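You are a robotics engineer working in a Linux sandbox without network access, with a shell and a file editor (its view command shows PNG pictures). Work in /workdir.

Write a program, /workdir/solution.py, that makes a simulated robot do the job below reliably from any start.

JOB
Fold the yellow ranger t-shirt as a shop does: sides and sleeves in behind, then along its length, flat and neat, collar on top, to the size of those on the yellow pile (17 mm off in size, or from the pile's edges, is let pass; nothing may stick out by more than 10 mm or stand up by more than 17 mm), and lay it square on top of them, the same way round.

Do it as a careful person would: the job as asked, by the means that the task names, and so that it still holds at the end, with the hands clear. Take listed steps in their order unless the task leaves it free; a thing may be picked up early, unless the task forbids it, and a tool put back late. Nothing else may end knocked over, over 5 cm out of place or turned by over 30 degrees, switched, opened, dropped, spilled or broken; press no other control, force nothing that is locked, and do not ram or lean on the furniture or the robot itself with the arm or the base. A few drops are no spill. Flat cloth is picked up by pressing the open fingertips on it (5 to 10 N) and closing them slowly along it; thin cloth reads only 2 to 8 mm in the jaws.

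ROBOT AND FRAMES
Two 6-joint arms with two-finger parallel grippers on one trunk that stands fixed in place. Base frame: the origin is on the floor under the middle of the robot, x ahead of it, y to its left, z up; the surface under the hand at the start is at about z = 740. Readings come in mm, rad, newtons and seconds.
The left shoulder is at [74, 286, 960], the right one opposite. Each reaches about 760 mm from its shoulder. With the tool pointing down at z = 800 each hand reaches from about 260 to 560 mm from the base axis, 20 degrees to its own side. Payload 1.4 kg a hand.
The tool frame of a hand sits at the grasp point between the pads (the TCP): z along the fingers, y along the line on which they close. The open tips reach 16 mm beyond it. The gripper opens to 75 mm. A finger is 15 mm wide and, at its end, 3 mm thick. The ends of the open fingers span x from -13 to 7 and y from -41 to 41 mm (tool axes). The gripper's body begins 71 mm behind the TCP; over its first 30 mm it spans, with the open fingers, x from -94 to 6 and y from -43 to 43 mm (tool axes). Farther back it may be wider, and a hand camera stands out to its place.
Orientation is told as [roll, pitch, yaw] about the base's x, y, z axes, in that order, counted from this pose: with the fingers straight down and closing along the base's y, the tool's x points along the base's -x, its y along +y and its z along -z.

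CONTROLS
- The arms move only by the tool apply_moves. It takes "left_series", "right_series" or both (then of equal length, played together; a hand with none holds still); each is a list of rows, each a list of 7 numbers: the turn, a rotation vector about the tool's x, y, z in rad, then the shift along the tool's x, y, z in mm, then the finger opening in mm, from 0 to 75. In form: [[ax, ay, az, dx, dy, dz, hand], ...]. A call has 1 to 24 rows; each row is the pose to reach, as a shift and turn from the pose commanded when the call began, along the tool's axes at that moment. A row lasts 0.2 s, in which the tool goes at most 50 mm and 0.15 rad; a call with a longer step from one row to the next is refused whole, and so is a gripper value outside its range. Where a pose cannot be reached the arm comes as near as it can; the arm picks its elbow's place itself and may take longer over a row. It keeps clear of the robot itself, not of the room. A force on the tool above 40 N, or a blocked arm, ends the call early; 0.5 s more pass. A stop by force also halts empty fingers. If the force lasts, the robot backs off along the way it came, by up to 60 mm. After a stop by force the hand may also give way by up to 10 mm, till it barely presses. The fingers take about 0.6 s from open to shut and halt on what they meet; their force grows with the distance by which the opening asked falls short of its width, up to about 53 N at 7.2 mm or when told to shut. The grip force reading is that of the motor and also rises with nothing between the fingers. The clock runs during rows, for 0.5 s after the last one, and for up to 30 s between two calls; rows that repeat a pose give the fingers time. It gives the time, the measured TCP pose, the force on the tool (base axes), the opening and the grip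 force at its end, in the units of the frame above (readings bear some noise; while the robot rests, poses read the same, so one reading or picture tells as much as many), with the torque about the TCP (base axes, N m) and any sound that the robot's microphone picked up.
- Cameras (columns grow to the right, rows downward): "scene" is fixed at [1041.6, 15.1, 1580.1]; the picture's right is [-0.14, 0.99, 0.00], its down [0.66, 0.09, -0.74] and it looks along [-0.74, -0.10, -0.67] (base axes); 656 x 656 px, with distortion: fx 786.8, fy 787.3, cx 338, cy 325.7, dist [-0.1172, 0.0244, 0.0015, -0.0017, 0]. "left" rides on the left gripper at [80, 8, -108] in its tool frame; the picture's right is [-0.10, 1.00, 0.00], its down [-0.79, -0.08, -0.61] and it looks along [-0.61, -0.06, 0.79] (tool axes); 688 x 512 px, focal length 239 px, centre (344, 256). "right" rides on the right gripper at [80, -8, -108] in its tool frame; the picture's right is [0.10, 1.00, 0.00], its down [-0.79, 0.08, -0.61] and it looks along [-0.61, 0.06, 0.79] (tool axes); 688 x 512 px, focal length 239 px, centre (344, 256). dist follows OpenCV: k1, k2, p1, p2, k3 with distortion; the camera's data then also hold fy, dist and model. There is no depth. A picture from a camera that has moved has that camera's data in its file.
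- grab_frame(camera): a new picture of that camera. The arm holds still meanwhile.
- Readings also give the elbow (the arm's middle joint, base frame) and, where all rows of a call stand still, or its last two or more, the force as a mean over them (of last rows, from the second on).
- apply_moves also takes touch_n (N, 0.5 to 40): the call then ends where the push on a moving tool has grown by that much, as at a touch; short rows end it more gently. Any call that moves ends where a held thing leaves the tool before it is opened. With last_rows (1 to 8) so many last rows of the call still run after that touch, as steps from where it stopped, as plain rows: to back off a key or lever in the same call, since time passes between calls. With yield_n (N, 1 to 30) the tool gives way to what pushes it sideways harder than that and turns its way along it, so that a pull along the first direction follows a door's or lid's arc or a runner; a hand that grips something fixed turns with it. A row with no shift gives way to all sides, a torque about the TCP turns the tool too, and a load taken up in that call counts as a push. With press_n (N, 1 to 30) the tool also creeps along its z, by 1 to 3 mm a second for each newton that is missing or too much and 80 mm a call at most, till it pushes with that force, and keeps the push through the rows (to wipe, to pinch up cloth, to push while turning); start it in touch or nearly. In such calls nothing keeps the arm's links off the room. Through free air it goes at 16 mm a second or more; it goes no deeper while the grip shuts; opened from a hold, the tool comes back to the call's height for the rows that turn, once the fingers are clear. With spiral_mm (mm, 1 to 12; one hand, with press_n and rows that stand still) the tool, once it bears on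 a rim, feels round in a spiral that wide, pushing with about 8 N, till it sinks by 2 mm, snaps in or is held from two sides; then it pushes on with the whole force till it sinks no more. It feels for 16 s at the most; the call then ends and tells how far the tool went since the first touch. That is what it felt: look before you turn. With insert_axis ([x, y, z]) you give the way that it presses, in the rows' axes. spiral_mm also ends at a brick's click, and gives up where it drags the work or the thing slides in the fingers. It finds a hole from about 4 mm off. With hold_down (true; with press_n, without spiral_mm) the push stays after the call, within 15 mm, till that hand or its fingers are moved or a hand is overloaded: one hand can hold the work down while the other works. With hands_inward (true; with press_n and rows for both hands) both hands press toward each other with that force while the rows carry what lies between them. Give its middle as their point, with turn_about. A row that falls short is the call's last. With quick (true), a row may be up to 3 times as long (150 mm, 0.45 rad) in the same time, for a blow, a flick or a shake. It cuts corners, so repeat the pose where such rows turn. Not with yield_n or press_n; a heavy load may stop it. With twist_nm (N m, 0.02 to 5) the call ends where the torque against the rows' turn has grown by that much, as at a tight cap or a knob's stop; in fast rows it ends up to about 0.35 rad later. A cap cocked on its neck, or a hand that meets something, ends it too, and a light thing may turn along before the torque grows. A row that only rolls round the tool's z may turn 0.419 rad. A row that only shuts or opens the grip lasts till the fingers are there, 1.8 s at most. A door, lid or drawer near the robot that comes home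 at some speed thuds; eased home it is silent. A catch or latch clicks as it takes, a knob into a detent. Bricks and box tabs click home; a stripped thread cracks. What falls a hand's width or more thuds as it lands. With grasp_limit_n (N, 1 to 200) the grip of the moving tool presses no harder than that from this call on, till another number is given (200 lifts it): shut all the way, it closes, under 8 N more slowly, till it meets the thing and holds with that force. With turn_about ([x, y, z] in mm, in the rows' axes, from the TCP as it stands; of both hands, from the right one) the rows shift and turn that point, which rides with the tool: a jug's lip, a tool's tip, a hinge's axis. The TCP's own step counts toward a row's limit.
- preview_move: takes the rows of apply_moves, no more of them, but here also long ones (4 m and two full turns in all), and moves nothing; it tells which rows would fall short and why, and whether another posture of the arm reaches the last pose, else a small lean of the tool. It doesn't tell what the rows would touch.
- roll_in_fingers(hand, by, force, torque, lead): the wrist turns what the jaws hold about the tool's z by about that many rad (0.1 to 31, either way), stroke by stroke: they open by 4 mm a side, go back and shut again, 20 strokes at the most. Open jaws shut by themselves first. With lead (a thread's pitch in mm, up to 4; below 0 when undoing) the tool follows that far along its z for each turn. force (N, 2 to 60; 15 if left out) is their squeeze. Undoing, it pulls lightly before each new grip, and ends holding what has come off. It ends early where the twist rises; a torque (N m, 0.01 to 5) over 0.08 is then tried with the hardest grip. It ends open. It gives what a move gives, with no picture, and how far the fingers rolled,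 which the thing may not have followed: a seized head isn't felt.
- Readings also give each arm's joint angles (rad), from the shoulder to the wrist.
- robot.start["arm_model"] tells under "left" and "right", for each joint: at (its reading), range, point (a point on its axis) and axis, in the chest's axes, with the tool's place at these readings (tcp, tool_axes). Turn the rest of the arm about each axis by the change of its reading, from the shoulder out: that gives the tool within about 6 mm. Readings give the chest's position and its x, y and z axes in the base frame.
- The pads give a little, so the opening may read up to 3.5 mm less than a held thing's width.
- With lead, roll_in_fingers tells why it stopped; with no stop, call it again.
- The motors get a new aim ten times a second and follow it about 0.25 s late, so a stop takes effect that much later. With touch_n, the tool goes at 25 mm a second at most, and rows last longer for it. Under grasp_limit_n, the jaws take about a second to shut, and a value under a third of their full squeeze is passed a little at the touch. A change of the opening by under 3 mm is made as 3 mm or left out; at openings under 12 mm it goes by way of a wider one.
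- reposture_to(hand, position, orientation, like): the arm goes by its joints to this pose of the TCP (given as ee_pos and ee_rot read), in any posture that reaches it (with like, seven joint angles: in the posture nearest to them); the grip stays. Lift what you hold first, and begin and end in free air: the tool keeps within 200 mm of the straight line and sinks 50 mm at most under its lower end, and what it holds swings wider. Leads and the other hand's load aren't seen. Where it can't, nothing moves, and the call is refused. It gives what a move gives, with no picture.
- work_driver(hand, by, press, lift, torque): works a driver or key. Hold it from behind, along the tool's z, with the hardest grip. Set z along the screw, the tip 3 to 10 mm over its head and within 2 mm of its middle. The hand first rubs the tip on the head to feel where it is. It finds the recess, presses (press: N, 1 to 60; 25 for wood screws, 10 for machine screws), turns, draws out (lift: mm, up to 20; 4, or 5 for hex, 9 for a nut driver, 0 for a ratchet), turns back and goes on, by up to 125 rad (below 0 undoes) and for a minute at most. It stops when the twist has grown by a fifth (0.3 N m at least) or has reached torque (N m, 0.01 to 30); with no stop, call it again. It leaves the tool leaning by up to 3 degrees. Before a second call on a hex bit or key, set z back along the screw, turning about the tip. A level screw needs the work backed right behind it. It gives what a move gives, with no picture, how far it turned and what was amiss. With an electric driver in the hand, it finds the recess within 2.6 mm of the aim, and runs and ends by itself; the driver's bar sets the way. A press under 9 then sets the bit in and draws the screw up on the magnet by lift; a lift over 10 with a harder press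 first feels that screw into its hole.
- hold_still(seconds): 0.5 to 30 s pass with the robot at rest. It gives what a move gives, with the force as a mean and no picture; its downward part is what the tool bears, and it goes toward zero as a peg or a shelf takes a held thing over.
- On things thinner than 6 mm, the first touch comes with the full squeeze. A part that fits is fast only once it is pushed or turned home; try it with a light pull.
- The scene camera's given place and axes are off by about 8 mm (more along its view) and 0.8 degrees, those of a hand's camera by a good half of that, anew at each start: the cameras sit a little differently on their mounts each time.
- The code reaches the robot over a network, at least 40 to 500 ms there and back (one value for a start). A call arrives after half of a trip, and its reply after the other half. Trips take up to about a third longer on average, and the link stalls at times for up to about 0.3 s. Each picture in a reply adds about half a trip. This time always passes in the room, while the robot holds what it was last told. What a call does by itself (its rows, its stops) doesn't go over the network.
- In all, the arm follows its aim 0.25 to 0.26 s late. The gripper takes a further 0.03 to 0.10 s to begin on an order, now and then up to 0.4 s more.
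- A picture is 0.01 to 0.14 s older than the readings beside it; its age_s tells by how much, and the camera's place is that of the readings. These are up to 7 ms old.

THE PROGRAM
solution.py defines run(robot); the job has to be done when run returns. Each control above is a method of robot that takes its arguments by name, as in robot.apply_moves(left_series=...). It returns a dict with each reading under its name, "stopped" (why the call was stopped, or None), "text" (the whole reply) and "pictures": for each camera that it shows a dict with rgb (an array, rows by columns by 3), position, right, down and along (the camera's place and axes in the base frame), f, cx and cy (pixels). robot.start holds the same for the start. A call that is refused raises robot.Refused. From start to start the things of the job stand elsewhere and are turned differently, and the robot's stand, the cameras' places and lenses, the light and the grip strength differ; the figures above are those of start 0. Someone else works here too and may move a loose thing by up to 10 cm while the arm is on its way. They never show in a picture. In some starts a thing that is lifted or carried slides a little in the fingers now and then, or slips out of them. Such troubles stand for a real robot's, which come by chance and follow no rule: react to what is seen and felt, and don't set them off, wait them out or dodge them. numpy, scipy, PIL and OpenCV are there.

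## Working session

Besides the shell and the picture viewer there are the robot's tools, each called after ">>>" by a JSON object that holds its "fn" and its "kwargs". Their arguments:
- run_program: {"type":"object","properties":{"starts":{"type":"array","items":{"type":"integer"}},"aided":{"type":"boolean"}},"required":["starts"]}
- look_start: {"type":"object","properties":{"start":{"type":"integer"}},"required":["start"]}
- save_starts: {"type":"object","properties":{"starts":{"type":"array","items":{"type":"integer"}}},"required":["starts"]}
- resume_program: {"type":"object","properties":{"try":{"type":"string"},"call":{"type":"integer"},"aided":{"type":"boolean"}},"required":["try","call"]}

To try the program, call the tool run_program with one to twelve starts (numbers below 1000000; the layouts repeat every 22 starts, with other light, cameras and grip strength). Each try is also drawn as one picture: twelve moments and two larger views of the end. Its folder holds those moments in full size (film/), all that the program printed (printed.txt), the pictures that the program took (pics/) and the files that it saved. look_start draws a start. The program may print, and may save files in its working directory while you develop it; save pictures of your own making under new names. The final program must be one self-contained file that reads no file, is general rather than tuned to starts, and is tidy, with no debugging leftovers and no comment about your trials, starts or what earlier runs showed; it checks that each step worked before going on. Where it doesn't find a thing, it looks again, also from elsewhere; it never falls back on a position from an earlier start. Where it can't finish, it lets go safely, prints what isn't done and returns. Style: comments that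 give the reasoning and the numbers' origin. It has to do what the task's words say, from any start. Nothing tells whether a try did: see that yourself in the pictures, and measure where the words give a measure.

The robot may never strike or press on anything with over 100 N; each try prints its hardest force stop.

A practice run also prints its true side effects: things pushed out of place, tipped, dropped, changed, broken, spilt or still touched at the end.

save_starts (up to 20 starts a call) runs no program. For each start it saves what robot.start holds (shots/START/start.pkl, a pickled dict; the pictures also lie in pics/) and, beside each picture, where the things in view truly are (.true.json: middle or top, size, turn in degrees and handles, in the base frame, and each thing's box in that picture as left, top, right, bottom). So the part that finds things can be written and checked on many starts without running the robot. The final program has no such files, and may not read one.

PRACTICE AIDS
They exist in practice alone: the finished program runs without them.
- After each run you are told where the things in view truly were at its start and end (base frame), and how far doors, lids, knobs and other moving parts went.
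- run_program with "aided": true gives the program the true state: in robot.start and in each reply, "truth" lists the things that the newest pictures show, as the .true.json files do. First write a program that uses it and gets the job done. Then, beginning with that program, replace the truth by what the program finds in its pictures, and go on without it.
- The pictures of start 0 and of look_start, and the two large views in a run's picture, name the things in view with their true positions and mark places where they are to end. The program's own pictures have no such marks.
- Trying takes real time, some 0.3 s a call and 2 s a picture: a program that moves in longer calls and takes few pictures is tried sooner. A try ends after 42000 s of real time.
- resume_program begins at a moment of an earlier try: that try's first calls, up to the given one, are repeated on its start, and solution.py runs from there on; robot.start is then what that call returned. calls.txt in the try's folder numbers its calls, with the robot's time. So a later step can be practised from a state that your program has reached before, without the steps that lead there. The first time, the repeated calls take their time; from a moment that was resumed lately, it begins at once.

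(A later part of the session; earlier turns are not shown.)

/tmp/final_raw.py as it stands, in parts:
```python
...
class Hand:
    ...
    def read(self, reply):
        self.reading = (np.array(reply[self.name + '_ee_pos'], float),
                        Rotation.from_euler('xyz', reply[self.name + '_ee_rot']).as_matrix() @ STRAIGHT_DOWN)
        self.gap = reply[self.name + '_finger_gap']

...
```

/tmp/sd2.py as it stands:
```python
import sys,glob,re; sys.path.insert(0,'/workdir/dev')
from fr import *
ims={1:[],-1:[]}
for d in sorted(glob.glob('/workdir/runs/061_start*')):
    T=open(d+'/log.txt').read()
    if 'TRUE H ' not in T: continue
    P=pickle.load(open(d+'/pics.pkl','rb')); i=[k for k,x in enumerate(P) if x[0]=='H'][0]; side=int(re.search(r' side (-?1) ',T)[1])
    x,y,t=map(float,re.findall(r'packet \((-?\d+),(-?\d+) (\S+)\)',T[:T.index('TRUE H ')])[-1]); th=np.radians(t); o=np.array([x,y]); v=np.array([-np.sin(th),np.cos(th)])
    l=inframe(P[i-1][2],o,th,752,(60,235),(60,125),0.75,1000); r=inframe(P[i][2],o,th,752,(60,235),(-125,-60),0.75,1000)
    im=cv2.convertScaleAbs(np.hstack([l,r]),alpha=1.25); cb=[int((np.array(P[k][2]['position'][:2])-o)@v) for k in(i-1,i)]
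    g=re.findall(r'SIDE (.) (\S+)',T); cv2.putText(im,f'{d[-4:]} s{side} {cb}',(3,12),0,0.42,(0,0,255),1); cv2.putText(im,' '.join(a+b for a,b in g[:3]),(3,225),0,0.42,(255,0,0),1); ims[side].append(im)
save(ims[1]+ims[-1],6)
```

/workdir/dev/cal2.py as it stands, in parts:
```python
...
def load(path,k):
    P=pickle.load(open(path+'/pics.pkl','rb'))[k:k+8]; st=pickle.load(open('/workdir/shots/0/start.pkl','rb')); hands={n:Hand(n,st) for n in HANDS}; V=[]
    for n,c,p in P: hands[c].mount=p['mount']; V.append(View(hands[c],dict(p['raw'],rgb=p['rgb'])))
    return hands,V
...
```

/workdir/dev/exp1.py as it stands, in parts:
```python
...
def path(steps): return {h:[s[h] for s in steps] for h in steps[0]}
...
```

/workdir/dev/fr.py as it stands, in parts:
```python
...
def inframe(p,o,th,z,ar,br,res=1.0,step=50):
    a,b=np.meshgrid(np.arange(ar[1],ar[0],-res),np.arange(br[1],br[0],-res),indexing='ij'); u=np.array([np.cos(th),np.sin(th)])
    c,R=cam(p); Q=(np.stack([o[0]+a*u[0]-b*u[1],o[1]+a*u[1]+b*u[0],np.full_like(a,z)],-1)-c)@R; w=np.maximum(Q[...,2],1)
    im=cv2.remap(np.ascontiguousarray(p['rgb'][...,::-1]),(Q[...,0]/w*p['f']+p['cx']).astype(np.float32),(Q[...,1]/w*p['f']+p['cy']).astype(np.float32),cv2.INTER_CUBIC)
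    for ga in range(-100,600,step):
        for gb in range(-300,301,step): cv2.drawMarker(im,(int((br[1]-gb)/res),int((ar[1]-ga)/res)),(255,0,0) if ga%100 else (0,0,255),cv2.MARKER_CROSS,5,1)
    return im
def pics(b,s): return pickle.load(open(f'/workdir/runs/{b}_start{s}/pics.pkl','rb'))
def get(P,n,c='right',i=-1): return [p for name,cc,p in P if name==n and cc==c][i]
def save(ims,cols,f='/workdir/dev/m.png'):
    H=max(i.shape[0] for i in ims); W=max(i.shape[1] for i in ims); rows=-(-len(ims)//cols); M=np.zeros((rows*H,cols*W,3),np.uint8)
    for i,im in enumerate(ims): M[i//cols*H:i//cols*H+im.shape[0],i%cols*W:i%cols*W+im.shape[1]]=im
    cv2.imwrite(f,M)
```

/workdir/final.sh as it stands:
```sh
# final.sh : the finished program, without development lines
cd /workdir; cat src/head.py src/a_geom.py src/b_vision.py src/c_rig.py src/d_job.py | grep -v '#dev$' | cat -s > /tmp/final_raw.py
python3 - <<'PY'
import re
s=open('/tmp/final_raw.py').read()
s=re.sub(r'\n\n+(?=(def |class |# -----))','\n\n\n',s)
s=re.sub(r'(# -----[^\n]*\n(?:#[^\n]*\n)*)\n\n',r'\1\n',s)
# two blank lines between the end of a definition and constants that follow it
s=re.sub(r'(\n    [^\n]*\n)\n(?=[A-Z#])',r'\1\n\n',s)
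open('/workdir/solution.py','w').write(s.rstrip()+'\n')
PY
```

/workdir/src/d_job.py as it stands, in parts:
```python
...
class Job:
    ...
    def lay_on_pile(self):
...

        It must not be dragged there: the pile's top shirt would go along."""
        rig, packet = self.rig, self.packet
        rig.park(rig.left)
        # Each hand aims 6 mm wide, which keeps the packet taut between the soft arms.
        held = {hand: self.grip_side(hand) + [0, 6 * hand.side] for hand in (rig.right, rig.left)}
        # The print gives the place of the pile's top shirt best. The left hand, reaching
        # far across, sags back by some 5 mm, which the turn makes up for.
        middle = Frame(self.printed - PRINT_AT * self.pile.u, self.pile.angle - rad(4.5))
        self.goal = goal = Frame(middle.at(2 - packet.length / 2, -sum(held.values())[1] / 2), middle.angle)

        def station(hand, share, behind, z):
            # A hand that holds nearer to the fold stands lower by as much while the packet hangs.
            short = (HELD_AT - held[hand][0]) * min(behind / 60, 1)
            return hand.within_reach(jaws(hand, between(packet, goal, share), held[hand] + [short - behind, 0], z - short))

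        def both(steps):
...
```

```bash
cd /workdir; sed -i 's#05\[78\]_start#061_start#; s#save(ims\[1\]+ims\[-1\],7)#save(ims[1]+ims[-1],6)#' /tmp/sd2.py; python3 /tmp/sd2.py; cat src/dev.py
```

```text
import os, pickle, time, sys, traceback
class Dev:
    def __init__(s):
        s.log=open('log.txt','w'); s.t0=time.time(); s.pics=[]; s.t=0; s.truth=None; s.pile=None; s.P={}
        m=re.search(r'start(\d+)',os.getcwd()); s.start=int(m.group(1)) if m else -1
    def say(s,*a): print('%5.1f w%4d'%(s.t,time.time()-s.t0),*a,file=s.log,flush=True)
    def who(s):
        n=[]; f=sys._getframe(2)
        while f and len(n)<2:
            if f.f_code.co_name not in('play','go','view','note','keep','<listcomp>','look'): n.append(f.f_code.co_name)
            f=f.f_back
        return '/'.join(n[::-1])
    def note(s,rig,hs):
        r=rig.reply; s.t=r['t']; f=lambda a:','.join('%d'%x for x in np.round(a))
        s.say(s.who(),'|',' | '.join('%s %s e %s F %s g %.1f'%(h.name[0],f(h.where()[:3]),f((h.where()-h.key)[:3]),f(r[h.name+'_wrist_force']),h.gap) for h in hs),(r['stopped'] or '')[:70],[l[:110] for l in r['text'].split('\n') if 'short' in l or 'sound' in l] or '')
    def keep(s,rig,hand,r,name=None,cam=None):
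        cam=cam or hand.name; p=dict(r['pictures'][cam]); name=name or s.who().split('/')[-1]
        p['raw']={k:v for k,v in p.items() if k!='rgb'}; p['error']=hand.error.copy(); p['mount']=hand.mount; p['truth']=r.get('truth'); p['key']=hand.key.copy()
        if cam!='scene':
            v=View.__new__(View); v.hand=hand; v.focal=p['f']; c,A=camera_pose(p); R=A@hand.mount[1].T; v.tool=(c-R@hand.mount[0],R); v.joints=posture(hand.name,*v.tool)[2:]
            c,A,f=v.camera(); p.update(position=c,right=A[:,0],down=A[:,1],along=A[:,2],f=f)
        s.pics.append((name,cam,p)); pickle.dump(s.pics,open('pics.pkl','wb'))
        for t in r.get('truth') or []:
            if 'ranger' in t['name']: s.truth=t
            if 'folded' in t['name'] and t['centre'][2]>785: s.pile=t
            if 'folded' in t['name']: s.P[int((t['centre'][2]-740)//21)]=t
    def shot(s,rig,name,*cams):
        for c in cams: s.keep(rig,rig.left if c=='left' else rig.right,rig.robot.grab_frame(camera=c),name,c)
        s.tell(name)
    def extra(s,rig,name):
        if VARS.get('SH'): s.shot(rig,name,'scene','left','right')
    def name(s,name):
        if name=='H': s.piles('home')
        s.pics[-1]=(name,)+s.pics[-1][1:]; pickle.dump(s.pics,open('pics.pkl','wb')); s.tell(name)
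    def tell(s,name):
        t=s.truth; f=lambda a:str(np.array(a).astype(int).tolist()).replace(' ','')
        if t: s.say('TRUE',name,'top',t['top_z'],'c',f(t['centre']),'own',f(t['own_corners']),'neck',f(t['neck']),'hd',s.heading(t),'sides',f(s.sides(t)),'cor',f(np.array(t['corners'])[:,:2]),'pile',s.pile and (f(s.pile['centre']),s.pile['yaw']+90))
    def sides(s,t):
        c=np.array(t['corners'])[:,:2]; c=np.roll(c,-int(np.argmin(c.sum(1))),0); return norm(np.roll(c,-1,0)-c)
    def heading(s,t):
        c=np.array(t['corners'])[:,:2]; e=np.roll(c,-1,0)-c; return round(np.degrees(np.angle(((e[:,0]+1j*e[:,1])**4).sum())/4),1)
    def bad(s,hand,path):
        k=min((k for k,_ in path),key=hand.slack); st,q,_,_=posture(hand.name,*hand.command(k)); v=[(502-st)/200,q[1]+1.4,2.95-q[2],1.48-abs(q[3]),1.98-abs(q[5])]
        s.say('PATH slack',hand.name[0],round(min(v),2),'s2346'[int(np.argmin(v))],k[:3].round(),np.degrees(k[3:]).round())
    def rear(s,rig,Q=None,plan=None):
        if s.truth is None: s.pile={'centre':[0,0],'yaw':0}; return plan
        t=s.truth; h=np.array(t['own_corners'])[:2,:2]; f=Frame((h.mean(0)+np.array(t['neck'][:2]))/2,bearing(h[0]-h[1]))
        if Q is not None: s.q=f.local(Q)
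        return f.world(s.q)
    K=0.35
    def true_pile(s): return Frame(Frame(s.pile['centre'][:2],rad(s.pile['yaw']+90)).at(-111,0),rad(s.pile['yaw']+90))
    def true_packet(s,near):
        c=np.array(s.truth['corners'])[:,:2]; h=rad(s.heading(s.truth)); h=near+wrap(4*(h-near))/4; f=Frame((0,0),h); q=f.local(c); a=np.sort(q[:,0]); b=np.sort(q[:,1])
        return Frame(f.at(a[:2].mean(),b.mean()),h),a[2:].mean()-a[:2].mean(),b[2:].mean()-b[:2].mean()
    def piles(s,name):
        if len(s.P)<3: return
        f=Frame(s.P[0]['centre'][:2],rad(s.P[0]['yaw']+90)); s.say('PILE',name,f,*[(*f.local(np.array(s.P[i]['centre'][:2])).round().astype(int).tolist(),int(s.P[i]['yaw']-s.P[0]['yaw'])) for i in(1,2)])
    def rel(s):
        if s.truth is None: return
        N=s.true_pile(); t,l,w=s.true_packet(N.angle); s.say('REL nose',N.local(t.origin).round(),'neck',N.local(np.array(s.truth['neck'][:2])).round(),'turn',round(np.degrees(t.angle-N.angle),1),'size',round(l),round(w),'top',s.truth['top_z'])
    def placed(s,job,name):
        pile=job.pile; hand=job.rig.right; job.rig.look(hand,pile.middle.origin,pile.angle+rad(75),370,PILE_TOP+14)
        s.pics[-1][2].update(pile=dict(pile.__dict__,middle=pile.middle.origin),packet=dict(job.packet.__dict__,middle=0)); s.name(name); s.rel()
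        job.rig.go({hand:[hand.within_reach(moved(hand.key,-75*hand.outward(hand.key[:2])))]}); job.rig.view(hand); s.pics[-1]=(name+'2',)+s.pics[-1][1:]; pickle.dump(s.pics,open('pics.pkl','wb'))
    def patch(s,robot):
        if robot.start['t']>5: robot.start['pictures']=pickle.load(open('/workdir/shots/0/start.pkl','rb'))['pictures']
    def begin(s,robot,job):
        s.V=s.start//22; old,s.first=s.resume(robot); s.job=old or job; return s.job
    def skip(s,step):
        n=step.__name__
        if s.first and n!=s.first: return True
        s.first=None
        if n in STEPS: s.save(s.job,n)
    def slip(s,rig,rows):
        v=VARS.get('X'); v=v and v[s.V%len(v)]
        f=sys._getframe(1); names=[]
        while f: names.append(f.f_code.co_name); f=f.f_back
        if not v or rig.slips or v[0] not in names: return rows
        s.say('FORCED SLIP',v); out={}
        for h,p in rows.items():
            p=p[:max(2,int(len(p)*v[2]))]; k=p[-1][0]; out[h]=p+[(k,w if h.name[0]==v[1] else 0) for w in (25,25,25,25,0,0,0,0)]
        return out
    def pick(s,*a): return a[s.V%len(a)]
    def save(s,job,step):
        F=lambda f:(type(f).__name__,{k:v for k,v in f.__dict__.items() if k!='middle'}); d={k:(('F',)+F(v) if isinstance(v,Frame) else ('H',v.name) if isinstance(v,Hand) else ('V',v)) for k,v in job.__dict__.items() if k not in('rig','views','first_views')}
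        pickle.dump((d,[dict(h.__dict__) for h in job.rig.hands],s.t),open('state_%s.pkl'%step,'wb')); s.say('STATE',step)
    def resume(s,robot):
        t0=robot.start['t']
        if t0<5: return None,None
        import glob
        f=[f for f in sorted(glob.glob('/workdir/runs/*_start%d/state_*.pkl'%s.start)) if abs(pickle.load(open(f,'rb'))[2]-t0)<0.06][0]; s.say('RESUMED',f); s.t=t0
        d,hs,t=pickle.load(open(f,'rb')); job=Job.__new__(Job); rig=job.rig=Rig.__new__(Rig); rig.robot=robot; rig.reply=robot.start; rig.hands=[]; rig.slips=0
        for x in hs: h=Hand.__new__(Hand); h.__dict__=x; rig.hands.append(h)
        rig.left,rig.right=rig.hands; job.views=job.first_views=[]; s.V=int(re.search(r'(\d+)_start',os.getcwd()).group(1))-BASE_RUN
        for k,v in d.items():
            if v[0]=='F': C=globals()[v[1]]; x=C.__new__(C); x.__dict__=v[2]; x.middle=Frame(x.at(getattr(x,'length',0)/2,0),x.angle)
            else: x=getattr(rig,v[1]) if v[0]=='H' else v[1]
            setattr(job,k,x)
        step=f.split('state_')[1][:-4]
        return job,step
    def var(s,name,default):
        v=VARS.get(name); v=default if v is None else v[s.V%len(v)]
        if name in VARS and name not in('STOP','Y','U','T'): s.say('VAR',name,v)
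        return v
VARS={}; BASE_RUN=0; STEPS=['turn_over','see_it_flat','fold_second_side','swing_round','fold_in_half','smooth_out','bring_pile_near','lay_on_pile','pat_flat','put_pile_back']
D=Dev()
```

View /workdir/dev/m.png

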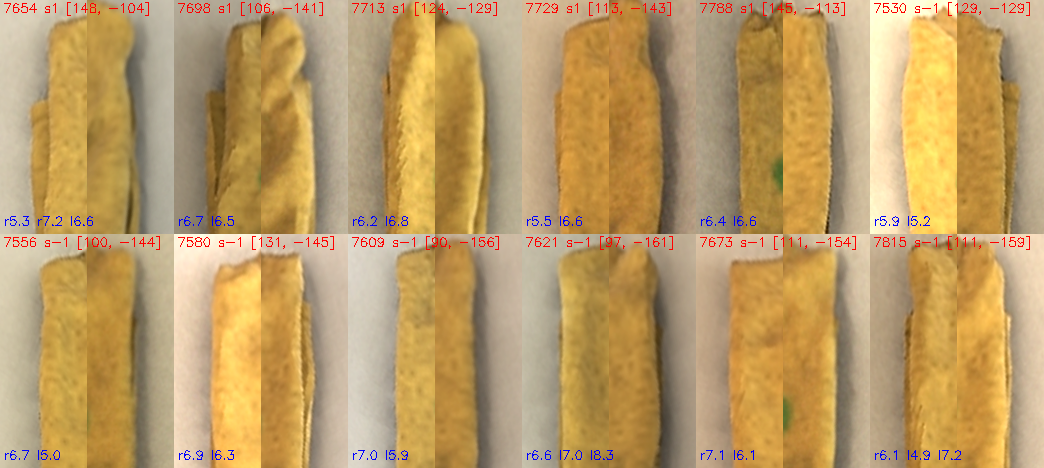

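```bash
cd /workdir; cat dev/fr.py dev/e.py dev/seq.py dev/stage.py; grep -h "after S\|strip\|drawn\|packet\|TRUE\| side \|edge " runs/061_start7654/log.txt | grep -v "|" | cut -c1-250; python3 - <<'E'
import pickle
P=pickle.load(open('/workdir/runs/061_start7654/pics.pkl','rb')); print([(i,p[0],p[1]) for i,p in enumerate(P)])
E
```

```text
import sys,pickle,numpy as np,cv2
sys.path.insert(0,'/workdir/dev')
def cam(p):
    u,_,vt=np.linalg.svd(np.array([p['right'],p['down'],p['along']]).T); return np.array(p['position']),u@vt
def inframe(p,o,th,z,ar,br,res=1.0,step=50):
    a,b=np.meshgrid(np.arange(ar[1],ar[0],-res),np.arange(br[1],br[0],-res),indexing='ij'); u=np.array([np.cos(th),np.sin(th)])
    c,R=cam(p); Q=(np.stack([o[0]+a*u[0]-b*u[1],o[1]+a*u[1]+b*u[0],np.full_like(a,z)],-1)-c)@R; w=np.maximum(Q[...,2],1)
    im=cv2.remap(np.ascontiguousarray(p['rgb'][...,::-1]),(Q[...,0]/w*p['f']+p['cx']).astype(np.float32),(Q[...,1]/w*p['f']+p['cy']).astype(np.float32),cv2.INTER_CUBIC)
    for ga in range(-100,600,step):
        for gb in range(-300,301,step): cv2.drawMarker(im,(int((br[1]-gb)/res),int((ar[1]-ga)/res)),(255,0,0) if ga%100 else (0,0,255),cv2.MARKER_CROSS,5,1)
    return im
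def pics(b,s): return pickle.load(open(f'/workdir/runs/{b}_start{s}/pics.pkl','rb'))
def get(P,n,c='right',i=-1): return [p for name,cc,p in P if name==n and cc==c][i]
def save(ims,cols,f='/workdir/dev/m.png'):
    H=max(i.shape[0] for i in ims); W=max(i.shape[1] for i in ims); rows=-(-len(ims)//cols); M=np.zeros((rows*H,cols*W,3),np.uint8)
    for i,im in enumerate(ims): M[i//cols*H:i//cols*H+im.shape[0],i%cols*W:i%cols*W+im.shape[1]]=im
    cv2.imwrite(f,M)
import sys,glob,re; sys.path.insert(0,'/workdir/dev')
from fr import *
# e.py cols res name batch[:start] ... : last view of that name in the frame of the pile's true final pose
cols,res,name=int(sys.argv[1]),float(sys.argv[2]),sys.argv[3]; ims=[]; R=[]
for a in sys.argv[4:]: R+=[a.split(':')] if ':' in a else [(a,d.split('start')[1]) for d in sorted(glob.glob(f'/workdir/runs/{a}_start*'))]
for b,s in R:
    P=pics(b,s); T=open(f'/workdir/runs/{b}_start{s}/log.txt').read()
    for nm in name.split(','):
        try: p=get(P,nm)
        except IndexError: continue
        if nm=='H': x,y,t=map(float,re.findall(r'packet \((-?\d+),(-?\d+) (\S+)\)',T)[-1]); th=np.radians(t); o=np.array([x,y])+110*np.array([np.cos(th),np.sin(th)]); z=755
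        else: x,y,t=map(float,re.findall(r"TRUE "+nm+r" .*pile \('\[(-?\d+),(-?\d+),\d+\]', (\S+)\)",T)[-1]); o,th,z=(x,y),np.radians(t),816
        im=inframe(p,o,th,z,(-145,145),(-125,125),res,1000)
        cv2.rectangle(im,(int((125-94.5)/res),int((145-114.5)/res)),(int((125+94.5)/res),int((145+114.5)/res)),(255,0,0),1)
        cv2.putText(im,f'{b} {s} {nm}',(3,12),0,0.45,(0,0,255),1); ims.append(im)
save(ims,cols)
import sys,glob,json,numpy as np,cv2
# seq.py cols scale run:idx,idx ... : raw pictures of a run by their order
cols=int(sys.argv[1]); sc=float(sys.argv[2]); ims=[]
for a in sys.argv[3:]:
    b,s,idx=a.split(':'); d=f'/workdir/runs/{b}_start{s}'; fs=sorted(glob.glob(d+'/pics/*.png'))
    for i in idx.split(','):
        f=fs[int(i)]; o=cv2.resize(cv2.imread(f)[:400,60:628],None,fx=sc,fy=sc,interpolation=cv2.INTER_AREA if sc<1 else cv2.INTER_CUBIC)
        cv2.putText(o,s+' '+f.split('/')[-1][:-4],(3,12),0,0.45,(0,0,255),1); ims.append(o)
while len(ims)%cols: ims.append(ims[0]*0)
cv2.imwrite('/workdir/dev/m.png',np.vstack([np.hstack(ims[i:i+cols]) for i in range(0,len(ims),cols)]))
import sys,glob,json,numpy as np,cv2
sys.path.insert(0,'/workdir/dev')
# stage.py cols B:start:idx,idx : pictures of a final-form run laid onto the table (nominal camera), centred on the nearest cloth
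cols=int(sys.argv[1]); res=float(sys.argv[2]); ims=[]
for a in sys.argv[3:]:
    b,s,idx=a.split(':'); d=f'/workdir/runs/{b}_start{s}'; fs=sorted(glob.glob(d+'/pics/*.png'))
    for i in idx.split(','):
        f=fs[int(i)]; im=cv2.imread(f); c=json.load(open(f[:-3]+'json')); A=np.array([c['right'],c['down'],c['along']]).T; p=np.array(c['position'])
        def grid(o,n,res,th=0):
            v,u=np.mgrid[-n[0]//2:n[0]//2,-n[1]//2:n[1]//2]*res; e=np.array([np.cos(th),np.sin(th)]); w=np.array([-e[1],e[0]])
            xy=o-v[...,None]*e-u[...,None]*w; q=(np.dstack([xy,np.full(u.shape,748.)])-p)@A; px=(q[...,:2]/np.maximum(q[...,2:],1)*c['f']+[c['cx'],c['cy']]).astype(np.float32)
            return xy,cv2.remap(im,px[...,0],px[...,1],cv2.INTER_CUBIC)
        xy,o=grid(np.array([470,70.]),(150,170),4); g=o.astype(float)+2; m=((g[...,0]<0.62*g[...,1])&(g[...,1]>0.66*g[...,2])).astype(np.uint8)
        n,l,st,_=cv2.connectedComponentsWithStats(m); P=xy[l==1+np.argmax(st[1:,4])]; G=xy[(l==1+np.argmax(st[1:,4]))]
        (cx,cy),(w,h),an=cv2.minAreaRect(P.astype(np.float32)); th=np.radians(an+(0 if w>h else 90))
        if max(w,h)<300: th=(th+np.pi/4)%(np.pi/2)-np.pi/4
        elif abs(np.cos(th))>0.7: th=(th+np.pi/2)%np.pi+np.pi/2
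        else: th=th%np.pi
        o=grid(np.array([cx,cy]),(int(480/res)//2*2,int(400/res)//2*2),res,th)[1]
        cv2.putText(o,s+' '+f.split('/')[-1][:-4],(3,12),0,0.45,(0,0,255),1); ims.append(o)
while len(ims)%cols: ims.append(ims[0]*0)
cv2.imwrite('/workdir/dev/m.png',np.vstack([np.hstack(ims[i:i+cols]) for i in range(0,len(ims),cols)]))
 29.7 w  43 side 1 [(array([ 40., 100.]), array([25., -7., -3.])), (array([398., 100.]), array([25., 36., 17.]))]
 64.1 w 443 TRUE hangS top 1127.0 c [201,65,993] own [[161,-149,1064],[205,-161,888],[268,150,776],[178,182,961]] neck [241,249,1012] hd -10.2 sides [59,412,32,424] cor [[205,-161],[262,248],[238,270],[148,-145]] pile ('[494,-552,792]', -13.0)
 76.7 w 519 TRUE S top 765.0 c [467,20,745] own [[480,-215,757],[334,-184,742],[280,161,741],[451,146,750]] neck [533,210,742] hd -2.0 sides [232,410,331,347] cor [[549,-216],[610,190],[280,161],[319,-184]] pile ('[494,-552,792]', -13.0)
 76.7 w 519 after S (476,-215 81.1) seen 0.517162471395881 first [78. 84.] tip [334. 254.] OUT 12
 79.9 w 522 edge right -4.5175250311290105
 85.9 w 569 edge left 12.000998386549762
102.0 w 684 strip (455,-213 79.0) 429 x 181 [(91, -93), (91, -90), (85, -88)]
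102.0 w 684 TRUE B top 785.0 c [488,13,748] own [[472,-215,758],[408,-187,759],[556,110,758],[444,142,745]] neck [523,208,742] hd -11.5 sides [176,416,133,435] cor [[541,-221],[601,191],[474,231],[367,-191]] pile ('[494,-552,792]', -13.0)
118.0 w 779 strip (694,66 185.7) 438 x 177 [(89, -91), (90, -89), (86, -88)]
118.0 w 779 TRUE R top 777.0 c [455,40,747] own [[678,87,758],[674,18,758],[344,78,758],[346,-39,746]] neck [256,16,742] hd 4.9 sides [436,175,419,135] cor [[250,-39],[686,-21],[667,153],[251,96]] pile ('[494,-552,792]', -13.0)
121.4 w 782 edge left 431.16796875 71.59474730783433
121.4 w 783 edge right 412.013671875 70.34574770174699
132.1 w 904 TRUE halfH top 875.0 c [424,35,774] own [[524,75,758],[523,4,757],[456,78,795],[457,-15,820]] neck [416,37,842] hd 8.7 sides [191,177,187,185] cor [[352,-66],[541,-34],[511,141],[325,118]] pile ('[494,-552,792]', -13.0)
132.1 w 904 drawn [-31.180032754020402, -24.943424967358133] 158.06172886068927 [np.float64(90.61683764125235), np.float64(82.18638076869547)]
146.1 w 985 packet (367,28 8.8) 225 x 193 [(97, -99), (98, -96), (90, -89)]
146.1 w 985 TRUE H0 top 783.0 c [466,44,752] own [[526,73,747],[528,5,750],[512,90,752],[530,1,758]] neck [590,48,742] hd 8.0 sides [197,165,227,186] cor [[388,-60],[582,-22],[573,143],[346,122]] pile ('[494,-552,792]', -13.0)
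166.6 w1079 packet (368,6 -0.3) 227 x 195 [(99, -98), (101, -98), (94, -95)]
166.6 w1079 TRUE H top 782.0 c [470,4,751] own [[531,31,747],[525,-42,750],[519,48,751],[526,-49,758]] neck [596,-2,742] hd -0.5 sides [199,173,224,186] cor [[378,-85],[577,-82],[588,91],[364,101]] pile ('[494,-552,792]', -13.0)
228.1 w1876 TRUE hang top 1004.0 c [382,-319,937] own [[422,-277,967],[434,-353,968],[410,-273,968],[429,-358,977]] neck [467,-308,960] hd 15.8 sides [113,189,149,186] cor [[360,-420],[471,-396],[435,-210],[290,-247]] pile ('[463,-305,792]', 11.0)
240.3 w2063 TRUE one top 844.0 c [450,-312,815] own [[512,-274,811],[514,-346,815],[501,-265,814],[513,-353,825]] neck [561,-304,804] hd 9.1 sides [180,191,201,187] cor [[376,-416],[555,-394],[531,-204],[332,-234]] pile ('[464,-304,792]', 12.0)
258.2 w2199 TRUE first top 839.0 c [449,-312,814] own [[512,-274,810],[515,-347,813],[500,-264,814],[514,-355,821]] neck [564,-304,804] hd 8.4 sides [186,192,206,186] cor [[373,-415],[558,-394],[536,-203],[332,-233]] pile ('[464,-304,792]', 12.0)
274.8 w2302 TRUE pat top 830.0 c [449,-313,813] own [[512,-274,810],[514,-347,813],[500,-264,813],[513,-355,821]] neck [566,-304,804] hd 8.5 sides [185,192,206,188] cor [[373,-417],[557,-394],[536,-203],[332,-233]] pile ('[464,-304,792]', 12.0)
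[(0, 'find_shirt', 'left'), (1, 'find_shirt', 'right'), (2, 'find_shirt', 'right'), (3, 'find_shirt', 'right'), (4, 'find_shirt', 'right'), (5, 'find_shirt', 'left'), (6, 'find_shirt', 'left'), (7, 'find_shirt', 'left'), (8, 'find_pile', 'right'), (9, 'approach_shirt', 'right'), (10, 'hangS', 'scene'), (11, 'S', 'right'), (12, 'fold_second_side', 'right'), (13, 'fold_second_side', 'left'), (14, 'B', 'right'), (15, 'R', 'right'), (16, 'shoulder', 'left'), (17, 'shoulder', 'right'), (18, 'find_hem', 'left'), (19, 'halfH', 'right'), (20, 'measure', 'left'), (21, 'H0', 'right'), (22, 'measure', 'left'), (23, 'H', 'right'), (24, 'find_pile', 'right'), (25, 'find_pile', 'right'), (26, 'grip_side', 'right'), (27, 'grip_side', 'right'), (28, 'grip_side', 'left'), (29, 'hang', 'scene'), (30, 'one', 'right'), (31, 'one2', 'right'), (32, 'first', 'right'), (33, 'first2', 'right'), (34, 'pat', 'right'), (35, 'pat2', 'right'), (36, 'find_pile', 'right'), (37, 'find_pile', 'right')]
```

```bash
cd /workdir; cat > /tmp/l20.py <<'E'
import sys,re; sys.path.insert(0,'/workdir/dev')
from fr import *
ims=[]
for a in sys.argv[1:]:
    b,s=a.split(':'); P=pics(b,s); T=open(f'/workdir/runs/{b}_start{s}/log.txt').read()
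    fr=lambda pat,i=0:(lambda x,y,t:(np.array([x,y]),np.radians(t)))(*map(float,re.findall(pat+r' \((-?\d+),(-?\d+) (\S+)\)',T)[i]))
    for nm,f,z in (('S',fr('after S',-1),744),('B',fr('strip'),747),('R',fr('strip',1),747),('H0',fr('packet'),752),('H',fr('packet',1),752)):
        im=inframe(get(P,nm),*f,z,(-30,470),(-170,170) if nm!='S' else ((-120,220) if ' side 1 ' in T else (-220,120)),1.25,1000)
        cv2.putText(im,f'{s} {nm}',(3,12),0,0.45,(0,0,255),1); ims.append(cv2.convertScaleAbs(im,alpha=1.2))
save(ims,5)
E
python3 /tmp/l20.py 061:7654 061:7698 058:7038
```

```text
(no output)
```

View /workdir/dev/m.png

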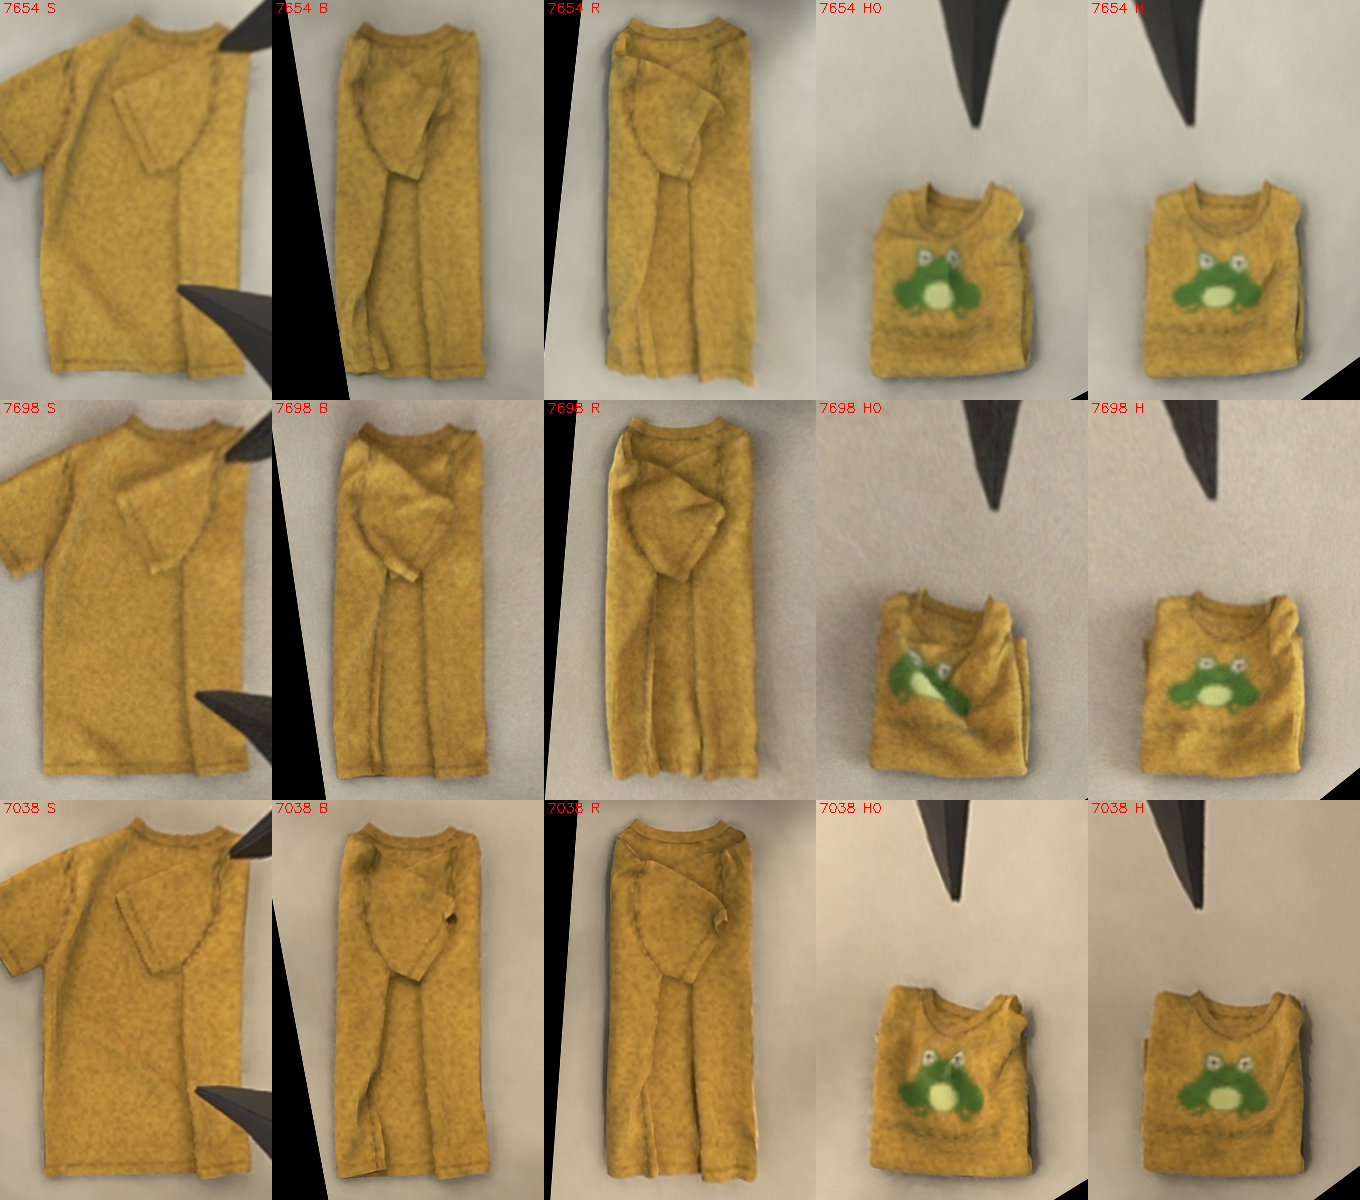

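```bash
cd /workdir; grep -n "self.pile.angle - rad" src/d_job_057.py src/d_job_059.py src/d_job.py; cp src/d_job.py src/d_job_061.py
sed -i 's/self.pile.angle - rad(4.5))/self.pile.angle - rad(3.5))/' src/d_job.py; bash final.sh; grep -n "[^A-Z]D\.\|VARS\|#dev" solution.py; python3 -c "import solution; print('ok')"; wc -l solution.py; cp solution.py src/final_062.py; cp src/d_job.py src/d_job_062.py
python3 -c "
L=[1,3,5,7,9,11,13,15,17,21,20,16]
print([22*(356+i)+l for i,l in enumerate(L)])"
```

```text
src/d_job_057.py:562:        middle = Frame(self.printed - PRINT_AT * self.pile.u, self.pile.angle - rad(4.5))
src/d_job_059.py:566:        middle = Frame(self.printed - PRINT_AT * self.pile.u, self.pile.angle - rad(4.5))
src/d_job.py:568:        middle = Frame(self.printed - PRINT_AT * self.pile.u, self.pile.angle - rad(4.5))
ok
1369 solution.py
[7833, 7857, 7881, 7905, 7929, 7953, 7977, 8001, 8025, 8051, 8072, 8090]
```

>>> {"fn": "run_program", "kwargs": {"starts": [7833,7857,7881,7905,7929,7953,7977,8001,8025,8051,8072,8090]}}

```text
start 7833: the program ran to its end; ended at 244 s after 177 calls; force stops 0; side effects: none; picture: runs/062_start7833/film.png
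truly, at the start (base frame, mm): yellow ranger t-shirt middle [494.0, -44.0, 742.0], its own corners (two of the hem, then the upper outer ends) [[234.0, 72.0, 742.0], [301.0, -254.0, 742.0], [657.0, -268.0, 743.0], [555.0, 226.0, 743.0]], the middle of its top edge [693.0, -3.0, 742.0], 100% lying open; folded yellow t-shirt middle [363.0, -487.0, 792.0], turned -61.0 degrees; folded yellow t-shirt middle [372.0, -488.0, 771.0], turned -60.0 degrees; folded yellow t-shirt middle [365.0, -487.0, 750.0], turned -62.0 degrees
truly, at the end (base frame, mm): yellow ranger t-shirt middle [354.0, -492.0, 812.0], its own corners (two of the hem, then the upper outer ends) [[399.0, -425.0, 807.0], [422.0, -496.0, 812.0], [376.0, -432.0, 812.0], [426.0, -500.0, 821.0]], the middle of its top edge [465.0, -433.0, 804.0], 31% lying open
The shirt lies folded on the pile.

start 7857: the program ran to its end; ended at 258 s after 171 calls; force stops 0; side effects: none; picture: runs/062_start7857/film.png
truly, at the start (base frame, mm): yellow ranger t-shirt middle [441.0, 60.0, 742.0], its own corners (two of the hem, then the upper outer ends) [[234.0, 256.0, 742.0], [189.0, -74.0, 742.0], [520.0, -205.0, 741.0], [587.0, 294.0, 743.0]], the middle of its top edge [642.0, 33.0, 742.0], 100% lying open; folded yellow t-shirt middle [442.0, -307.0, 793.0], turned -72.0 degrees; folded yellow t-shirt middle [453.0, -305.0, 772.0], turned -71.0 degrees; folded yellow t-shirt middle [446.0, -300.0, 751.0], turned -74.0 degrees
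truly, at the end (base frame, mm): yellow ranger t-shirt middle [429.0, -310.0, 813.0], its own corners (two of the hem, then the upper outer ends) [[486.0, -255.0, 812.0], [506.0, -314.0, 809.0], [479.0, -258.0, 819.0], [462.0, -325.0, 807.0]], the middle of its top edge [542.0, -267.0, 804.0], 31% lying open; folded yellow t-shirt middle [444.0, -309.0, 792.0], turned -72.0 degrees; folded yellow t-shirt middle [454.0, -306.0, 771.0], turned -72.0 degrees; folded yellow t-shirt middle [448.0, -304.0, 750.0], turned -74.0 degrees
The shirt lies folded on the pile.

start 7881: the program ran to its end; ended at 253 s after 177 calls; force stops 0; side effects: none; picture: runs/062_start7881/film.png
truly, at the start (base frame, mm): yellow ranger t-shirt middle [450.0, -26.0, 742.0], its own corners (two of the hem, then the upper outer ends) [[257.0, 183.0, 742.0], [190.0, -143.0, 742.0], [512.0, -297.0, 743.0], [613.0, 198.0, 743.0]], the middle of its top edge [649.0, -67.0, 742.0], 100% lying open; folded yellow t-shirt middle [331.0, -508.0, 792.0], turned -75.0 degrees; folded yellow t-shirt middle [342.0, -505.0, 771.0], turned -74.0 degrees; folded yellow t-shirt middle [335.0, -499.0, 750.0], turned -77.0 degrees
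truly, at the end (base frame, mm): yellow ranger t-shirt middle [328.0, -516.0, 813.0], its own corners (two of the hem, then the upper outer ends) [[388.0, -465.0, 811.0], [407.0, -524.0, 810.0], [363.0, -460.0, 817.0], [374.0, -539.0, 810.0]], the middle of its top edge [444.0, -486.0, 804.0], 30% lying open; folded yellow t-shirt middle [339.0, -511.0, 792.0], turned -74.0 degrees; folded yellow t-shirt middle [348.0, -503.0, 771.0], turned -75.0 degrees; folded yellow t-shirt middle [341.0, -501.0, 750.0], turned -77.0 degrees
The shirt lies folded on the pile.

start 7905: the program ran to its end; ended at 279 s after 174 calls; force stops 0; side effects: none; picture: runs/062_start7905/film.png
truly, at the start (base frame, mm): yellow ranger t-shirt middle [519.0, -52.0, 742.0], its own corners (two of the hem, then the upper outer ends) [[252.0, 50.0, 742.0], [338.0, -272.0, 742.0], [694.0, -266.0, 743.0], [565.0, 222.0, 743.0]], the middle of its top edge [715.0, 0.0, 742.0], 100% lying open; folded yellow t-shirt middle [412.0, -484.0, 792.0], turned -102.0 degrees; folded yellow t-shirt middle [421.0, -495.0, 771.0], turned -101.0 degrees; folded yellow t-shirt middle [416.0, -487.0, 750.0], turned -103.0 degrees
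truly, at the end (base frame, mm): yellow ranger t-shirt middle [396.0, -485.0, 813.0], its own corners (two of the hem, then the upper outer ends) [[470.0, -462.0, 806.0], [445.0, -531.0, 811.0], [439.0, -477.0, 808.0], [459.0, -526.0, 816.0]], the middle of its top edge [512.0, -515.0, 804.0], 32% lying open; folded yellow t-shirt middle [418.0, -494.0, 771.0], turned -103.0 degrees; folded yellow t-shirt middle [413.0, -489.0, 750.0], turned -104.0 degrees
The shirt lies folded on the pile.

start 7929: the program ran to its end; ended at 271 s after 170 calls; force stops 0; side effects: none; picture: runs/062_start7929/film.png
truly, at the start (base frame, mm): yellow ranger t-shirt middle [489.0, -21.0, 742.0], its own corners (two of the hem, then the upper outer ends) [[314.0, 205.0, 742.0], [220.0, -115.0, 742.0], [527.0, -295.0, 743.0], [671.0, 188.0, 743.0]], the middle of its top edge [683.0, -79.0, 742.0], 100% lying open
truly, at the end (base frame, mm): yellow ranger t-shirt middle [489.0, -479.0, 812.0], its own corners (two of the hem, then the upper outer ends) [[571.0, -466.0, 812.0], [548.0, -539.0, 807.0], [552.0, -445.0, 817.0], [515.0, -521.0, 808.0]], the middle of its top edge [601.0, -528.0, 805.0], 30% lying open; folded yellow t-shirt middle [503.0, -487.0, 792.0], turned -114.0 degrees; folded yellow t-shirt middle [510.0, -488.0, 771.0], turned -113.0 degrees; folded yellow t-shirt middle [505.0, -484.0, 750.0], turned -112.0 degrees
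The shirt lies folded on the pile.

start 7953: the program ran to its end; ended at 311 s after 170 calls; force stops 0; side effects: none; picture: runs/062_start7953/film.png
truly, at the start (base frame, mm): yellow ranger t-shirt middle [512.0, 94.0, 742.0], its own corners (two of the hem, then the upper outer ends) [[244.0, 191.0, 742.0], [334.0, -129.0, 742.0], [691.0, -118.0, 743.0], [554.0, 367.0, 743.0]], the middle of its top edge [707.0, 148.0, 742.0], 100% lying open; folded yellow t-shirt middle [376.0, -346.0, 792.0], turned -101.0 degrees; folded yellow t-shirt middle [385.0, -357.0, 771.0], turned -100.0 degrees; folded yellow t-shirt middle [380.0, -349.0, 750.0], turned -102.0 degrees
truly, at the end (base frame, mm): yellow ranger t-shirt middle [367.0, -349.0, 813.0], its own corners (two of the hem, then the upper outer ends) [[450.0, -324.0, 804.0], [426.0, -407.0, 812.0], [406.0, -329.0, 807.0], [413.0, -401.0, 818.0]], the middle of its top edge [489.0, -357.0, 804.0], 31% lying open; folded yellow t-shirt middle [383.0, -351.0, 792.0], turned -101.0 degrees; folded yellow t-shirt middle [392.0, -362.0, 771.0], turned -100.0 degrees; folded yellow t-shirt middle [387.0, -358.0, 750.0], turned -103.0 degrees
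The shirt lies folded on the pile.

start 7977: the program ran to its end; ended at 279 s after 170 calls; force stops 0; side effects: none; picture: runs/062_start7977/film.png
truly, at the start (base frame, mm): yellow ranger t-shirt middle [496.0, 13.0, 742.0], its own corners (two of the hem, then the upper outer ends) [[237.0, 132.0, 742.0], [301.0, -195.0, 742.0], [657.0, -213.0, 743.0], [560.0, 283.0, 743.0]], the middle of its top edge [695.0, 52.0, 742.0], 100% lying open; folded yellow t-shirt middle [450.0, -385.0, 792.0], turned -91.0 degrees; folded yellow t-shirt middle [461.0, -387.0, 771.0], turned -90.0 degrees; folded yellow t-shirt middle [454.0, -383.0, 750.0], turned -93.0 degrees
truly, at the end (base frame, mm): yellow ranger t-shirt middle [437.0, -381.0, 813.0], its own corners (two of the hem, then the upper outer ends) [[516.0, -347.0, 808.0], [498.0, -432.0, 812.0], [486.0, -343.0, 810.0], [487.0, -428.0, 819.0]], the middle of its top edge [560.0, -383.0, 804.0], 30% lying open; folded yellow t-shirt middle [450.0, -385.0, 792.0], turned -93.0 degrees; folded yellow t-shirt middle [461.0, -387.0, 771.0], turned -91.0 degrees; folded yellow t-shirt middle [455.0, -386.0, 750.0], turned -93.0 degrees
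The shirt lies folded on the pile.

start 8001: the program ran to its end; ended at 271 s after 177 calls; force stops 0; side effects: none; picture: runs/062_start8001/film.png
truly, at the start (base frame, mm): yellow ranger t-shirt middle [418.0, -136.0, 742.0], its own corners (two of the hem, then the upper outer ends) [[179.0, 20.0, 742.0], [194.0, -313.0, 742.0], [544.0, -383.0, 743.0], [521.0, 122.0, 743.0]], the middle of its top edge [621.0, -127.0, 742.0], 100% lying open; folded yellow t-shirt middle [389.0, -618.0, 792.0], turned -71.0 degrees; folded yellow t-shirt middle [400.0, -617.0, 771.0], turned -70.0 degrees; folded yellow t-shirt middle [393.0, -612.0, 750.0], turned -72.0 degrees
truly, at the end (base frame, mm): yellow ranger t-shirt middle [388.0, -611.0, 813.0], its own corners (two of the hem, then the upper outer ends) [[446.0, -555.0, 807.0], [456.0, -628.0, 812.0], [417.0, -550.0, 816.0], [457.0, -637.0, 821.0]], the middle of its top edge [496.0, -550.0, 804.0], 30% lying open; folded yellow t-shirt middle [415.0, -599.0, 771.0], turned -70.0 degrees; folded yellow t-shirt middle [407.0, -596.0, 750.0], turned -70.0 degrees
The shirt lies folded on the pile.

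start 8025: the program ran to its end; ended at 269 s after 171 calls; force stops 0; side effects: none; picture: runs/062_start8025/film.png
truly, at the start (base frame, mm): yellow ranger t-shirt middle [453.0, 7.0, 742.0], its own corners (two of the hem, then the upper outer ends) [[234.0, 190.0, 742.0], [210.0, -142.0, 742.0], [549.0, -253.0, 743.0], [586.0, 251.0, 743.0]], the middle of its top edge [655.0, -7.0, 742.0], 100% lying open; folded yellow t-shirt middle [420.0, -480.0, 792.0], turned -77.0 degrees; folded yellow t-shirt middle [431.0, -476.0, 771.0], turned -76.0 degrees; folded yellow t-shirt middle [424.0, -470.0, 750.0], turned -78.0 degrees
truly, at the end (base frame, mm): yellow ranger t-shirt middle [405.0, -479.0, 813.0], its own corners (two of the hem, then the upper outer ends) [[470.0, -422.0, 813.0], [494.0, -498.0, 809.0], [443.0, -428.0, 821.0], [423.0, -452.0, 807.0]], the middle of its top edge [519.0, -467.0, 804.0], 30% lying open; folded yellow t-shirt middle [422.0, -474.0, 750.0], turned -80.0 degrees
The shirt lies folded on the pile.

start 8051: the program ran to its end; ended at 240 s after 166 calls; force stops 0; side effects: none; picture: runs/062_start8051/film.png
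truly, at the start (base frame, mm): yellow ranger t-shirt middle [414.0, 74.0, 742.0], its own corners (two of the hem, then the upper outer ends) [[174.0, 228.0, 742.0], [192.0, -104.0, 742.0], [542.0, -172.0, 743.0], [515.0, 332.0, 743.0]], the middle of its top edge [617.0, 85.0, 742.0], 100% lying open; folded yellow t-shirt middle [362.0, -335.0, 792.0], turned -99.0 degrees; folded yellow t-shirt middle [371.0, -344.0, 771.0], turned -98.0 degrees; folded yellow t-shirt middle [366.0, -340.0, 750.0], turned -100.0 degrees
truly, at the end (base frame, mm): yellow ranger t-shirt middle [352.0, -336.0, 813.0], its own corners (two of the hem, then the upper outer ends) [[428.0, -309.0, 811.0], [414.0, -352.0, 808.0], [393.0, -304.0, 820.0], [399.0, -359.0, 810.0]], the middle of its top edge [467.0, -362.0, 804.0], 29% lying open; folded yellow t-shirt middle [363.0, -334.0, 792.0], turned -98.0 degrees; folded yellow t-shirt middle [372.0, -344.0, 771.0], turned -98.0 degrees; folded yellow t-shirt middle [366.0, -339.0, 750.0], turned -100.0 degrees
The shirt lies folded on the pile.

start 8072: the program ran to its end; ended at 287 s after 170 calls; force stops 0; side effects: none; picture: runs/062_start8072/film.png
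truly, at the start (base frame, mm): yellow ranger t-shirt middle [492.0, -115.0, 742.0], its own corners (two of the hem, then the upper outer ends) [[210.0, -67.0, 742.0], [356.0, -366.0, 742.0], [705.0, -292.0, 743.0], [485.0, 162.0, 743.0]], the middle of its top edge [674.0, -27.0, 742.0], 100% lying open; folded yellow t-shirt middle [494.0, -552.0, 792.0], turned -103.0 degrees; folded yellow t-shirt middle [503.0, -563.0, 771.0], turned -102.0 degrees; folded yellow t-shirt middle [498.0, -554.0, 750.0], turned -105.0 degrees
truly, at the end (base frame, mm): yellow ranger t-shirt middle [472.0, -549.0, 812.0], its own corners (two of the hem, then the upper outer ends) [[557.0, -545.0, 809.0], [527.0, -617.0, 812.0], [532.0, -528.0, 812.0], [505.0, -614.0, 817.0]], the middle of its top edge [584.0, -594.0, 804.0], 30% lying open; folded yellow t-shirt middle [481.0, -550.0, 792.0], turned -106.0 degrees; folded yellow t-shirt middle [491.0, -556.0, 771.0], turned -106.0 degrees; folded yellow t-shirt middle [485.0, -553.0, 750.0], turned -105.0 degrees
The shirt lies folded on the pile.

start 8090: the program ran to its end; ended at 241 s after 170 calls; force stops 0; side effects: none; picture: runs/062_start8090/film.png
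truly, at the start (base frame, mm): yellow ranger t-shirt middle [479.0, 128.0, 742.0], its own corners (two of the hem, then the upper outer ends) [[221.0, 250.0, 742.0], [282.0, -78.0, 742.0], [637.0, -99.0, 743.0], [546.0, 397.0, 743.0]], the middle of its top edge [678.0, 165.0, 742.0], 100% lying open; folded yellow t-shirt middle [401.0, -419.0, 792.0], turned -96.0 degrees; folded yellow t-shirt middle [411.0, -425.0, 771.0], turned -95.0 degrees; folded yellow t-shirt middle [405.0, -421.0, 750.0], turned -98.0 degrees
truly, at the end (base frame, mm): yellow ranger t-shirt middle [389.0, -420.0, 813.0], its own corners (two of the hem, then the upper outer ends) [[473.0, -393.0, 807.0], [449.0, -475.0, 812.0], [428.0, -413.0, 807.0], [428.0, -472.0, 817.0]], the middle of its top edge [509.0, -419.0, 804.0], 31% lying open
The shirt lies folded on the pile.
```

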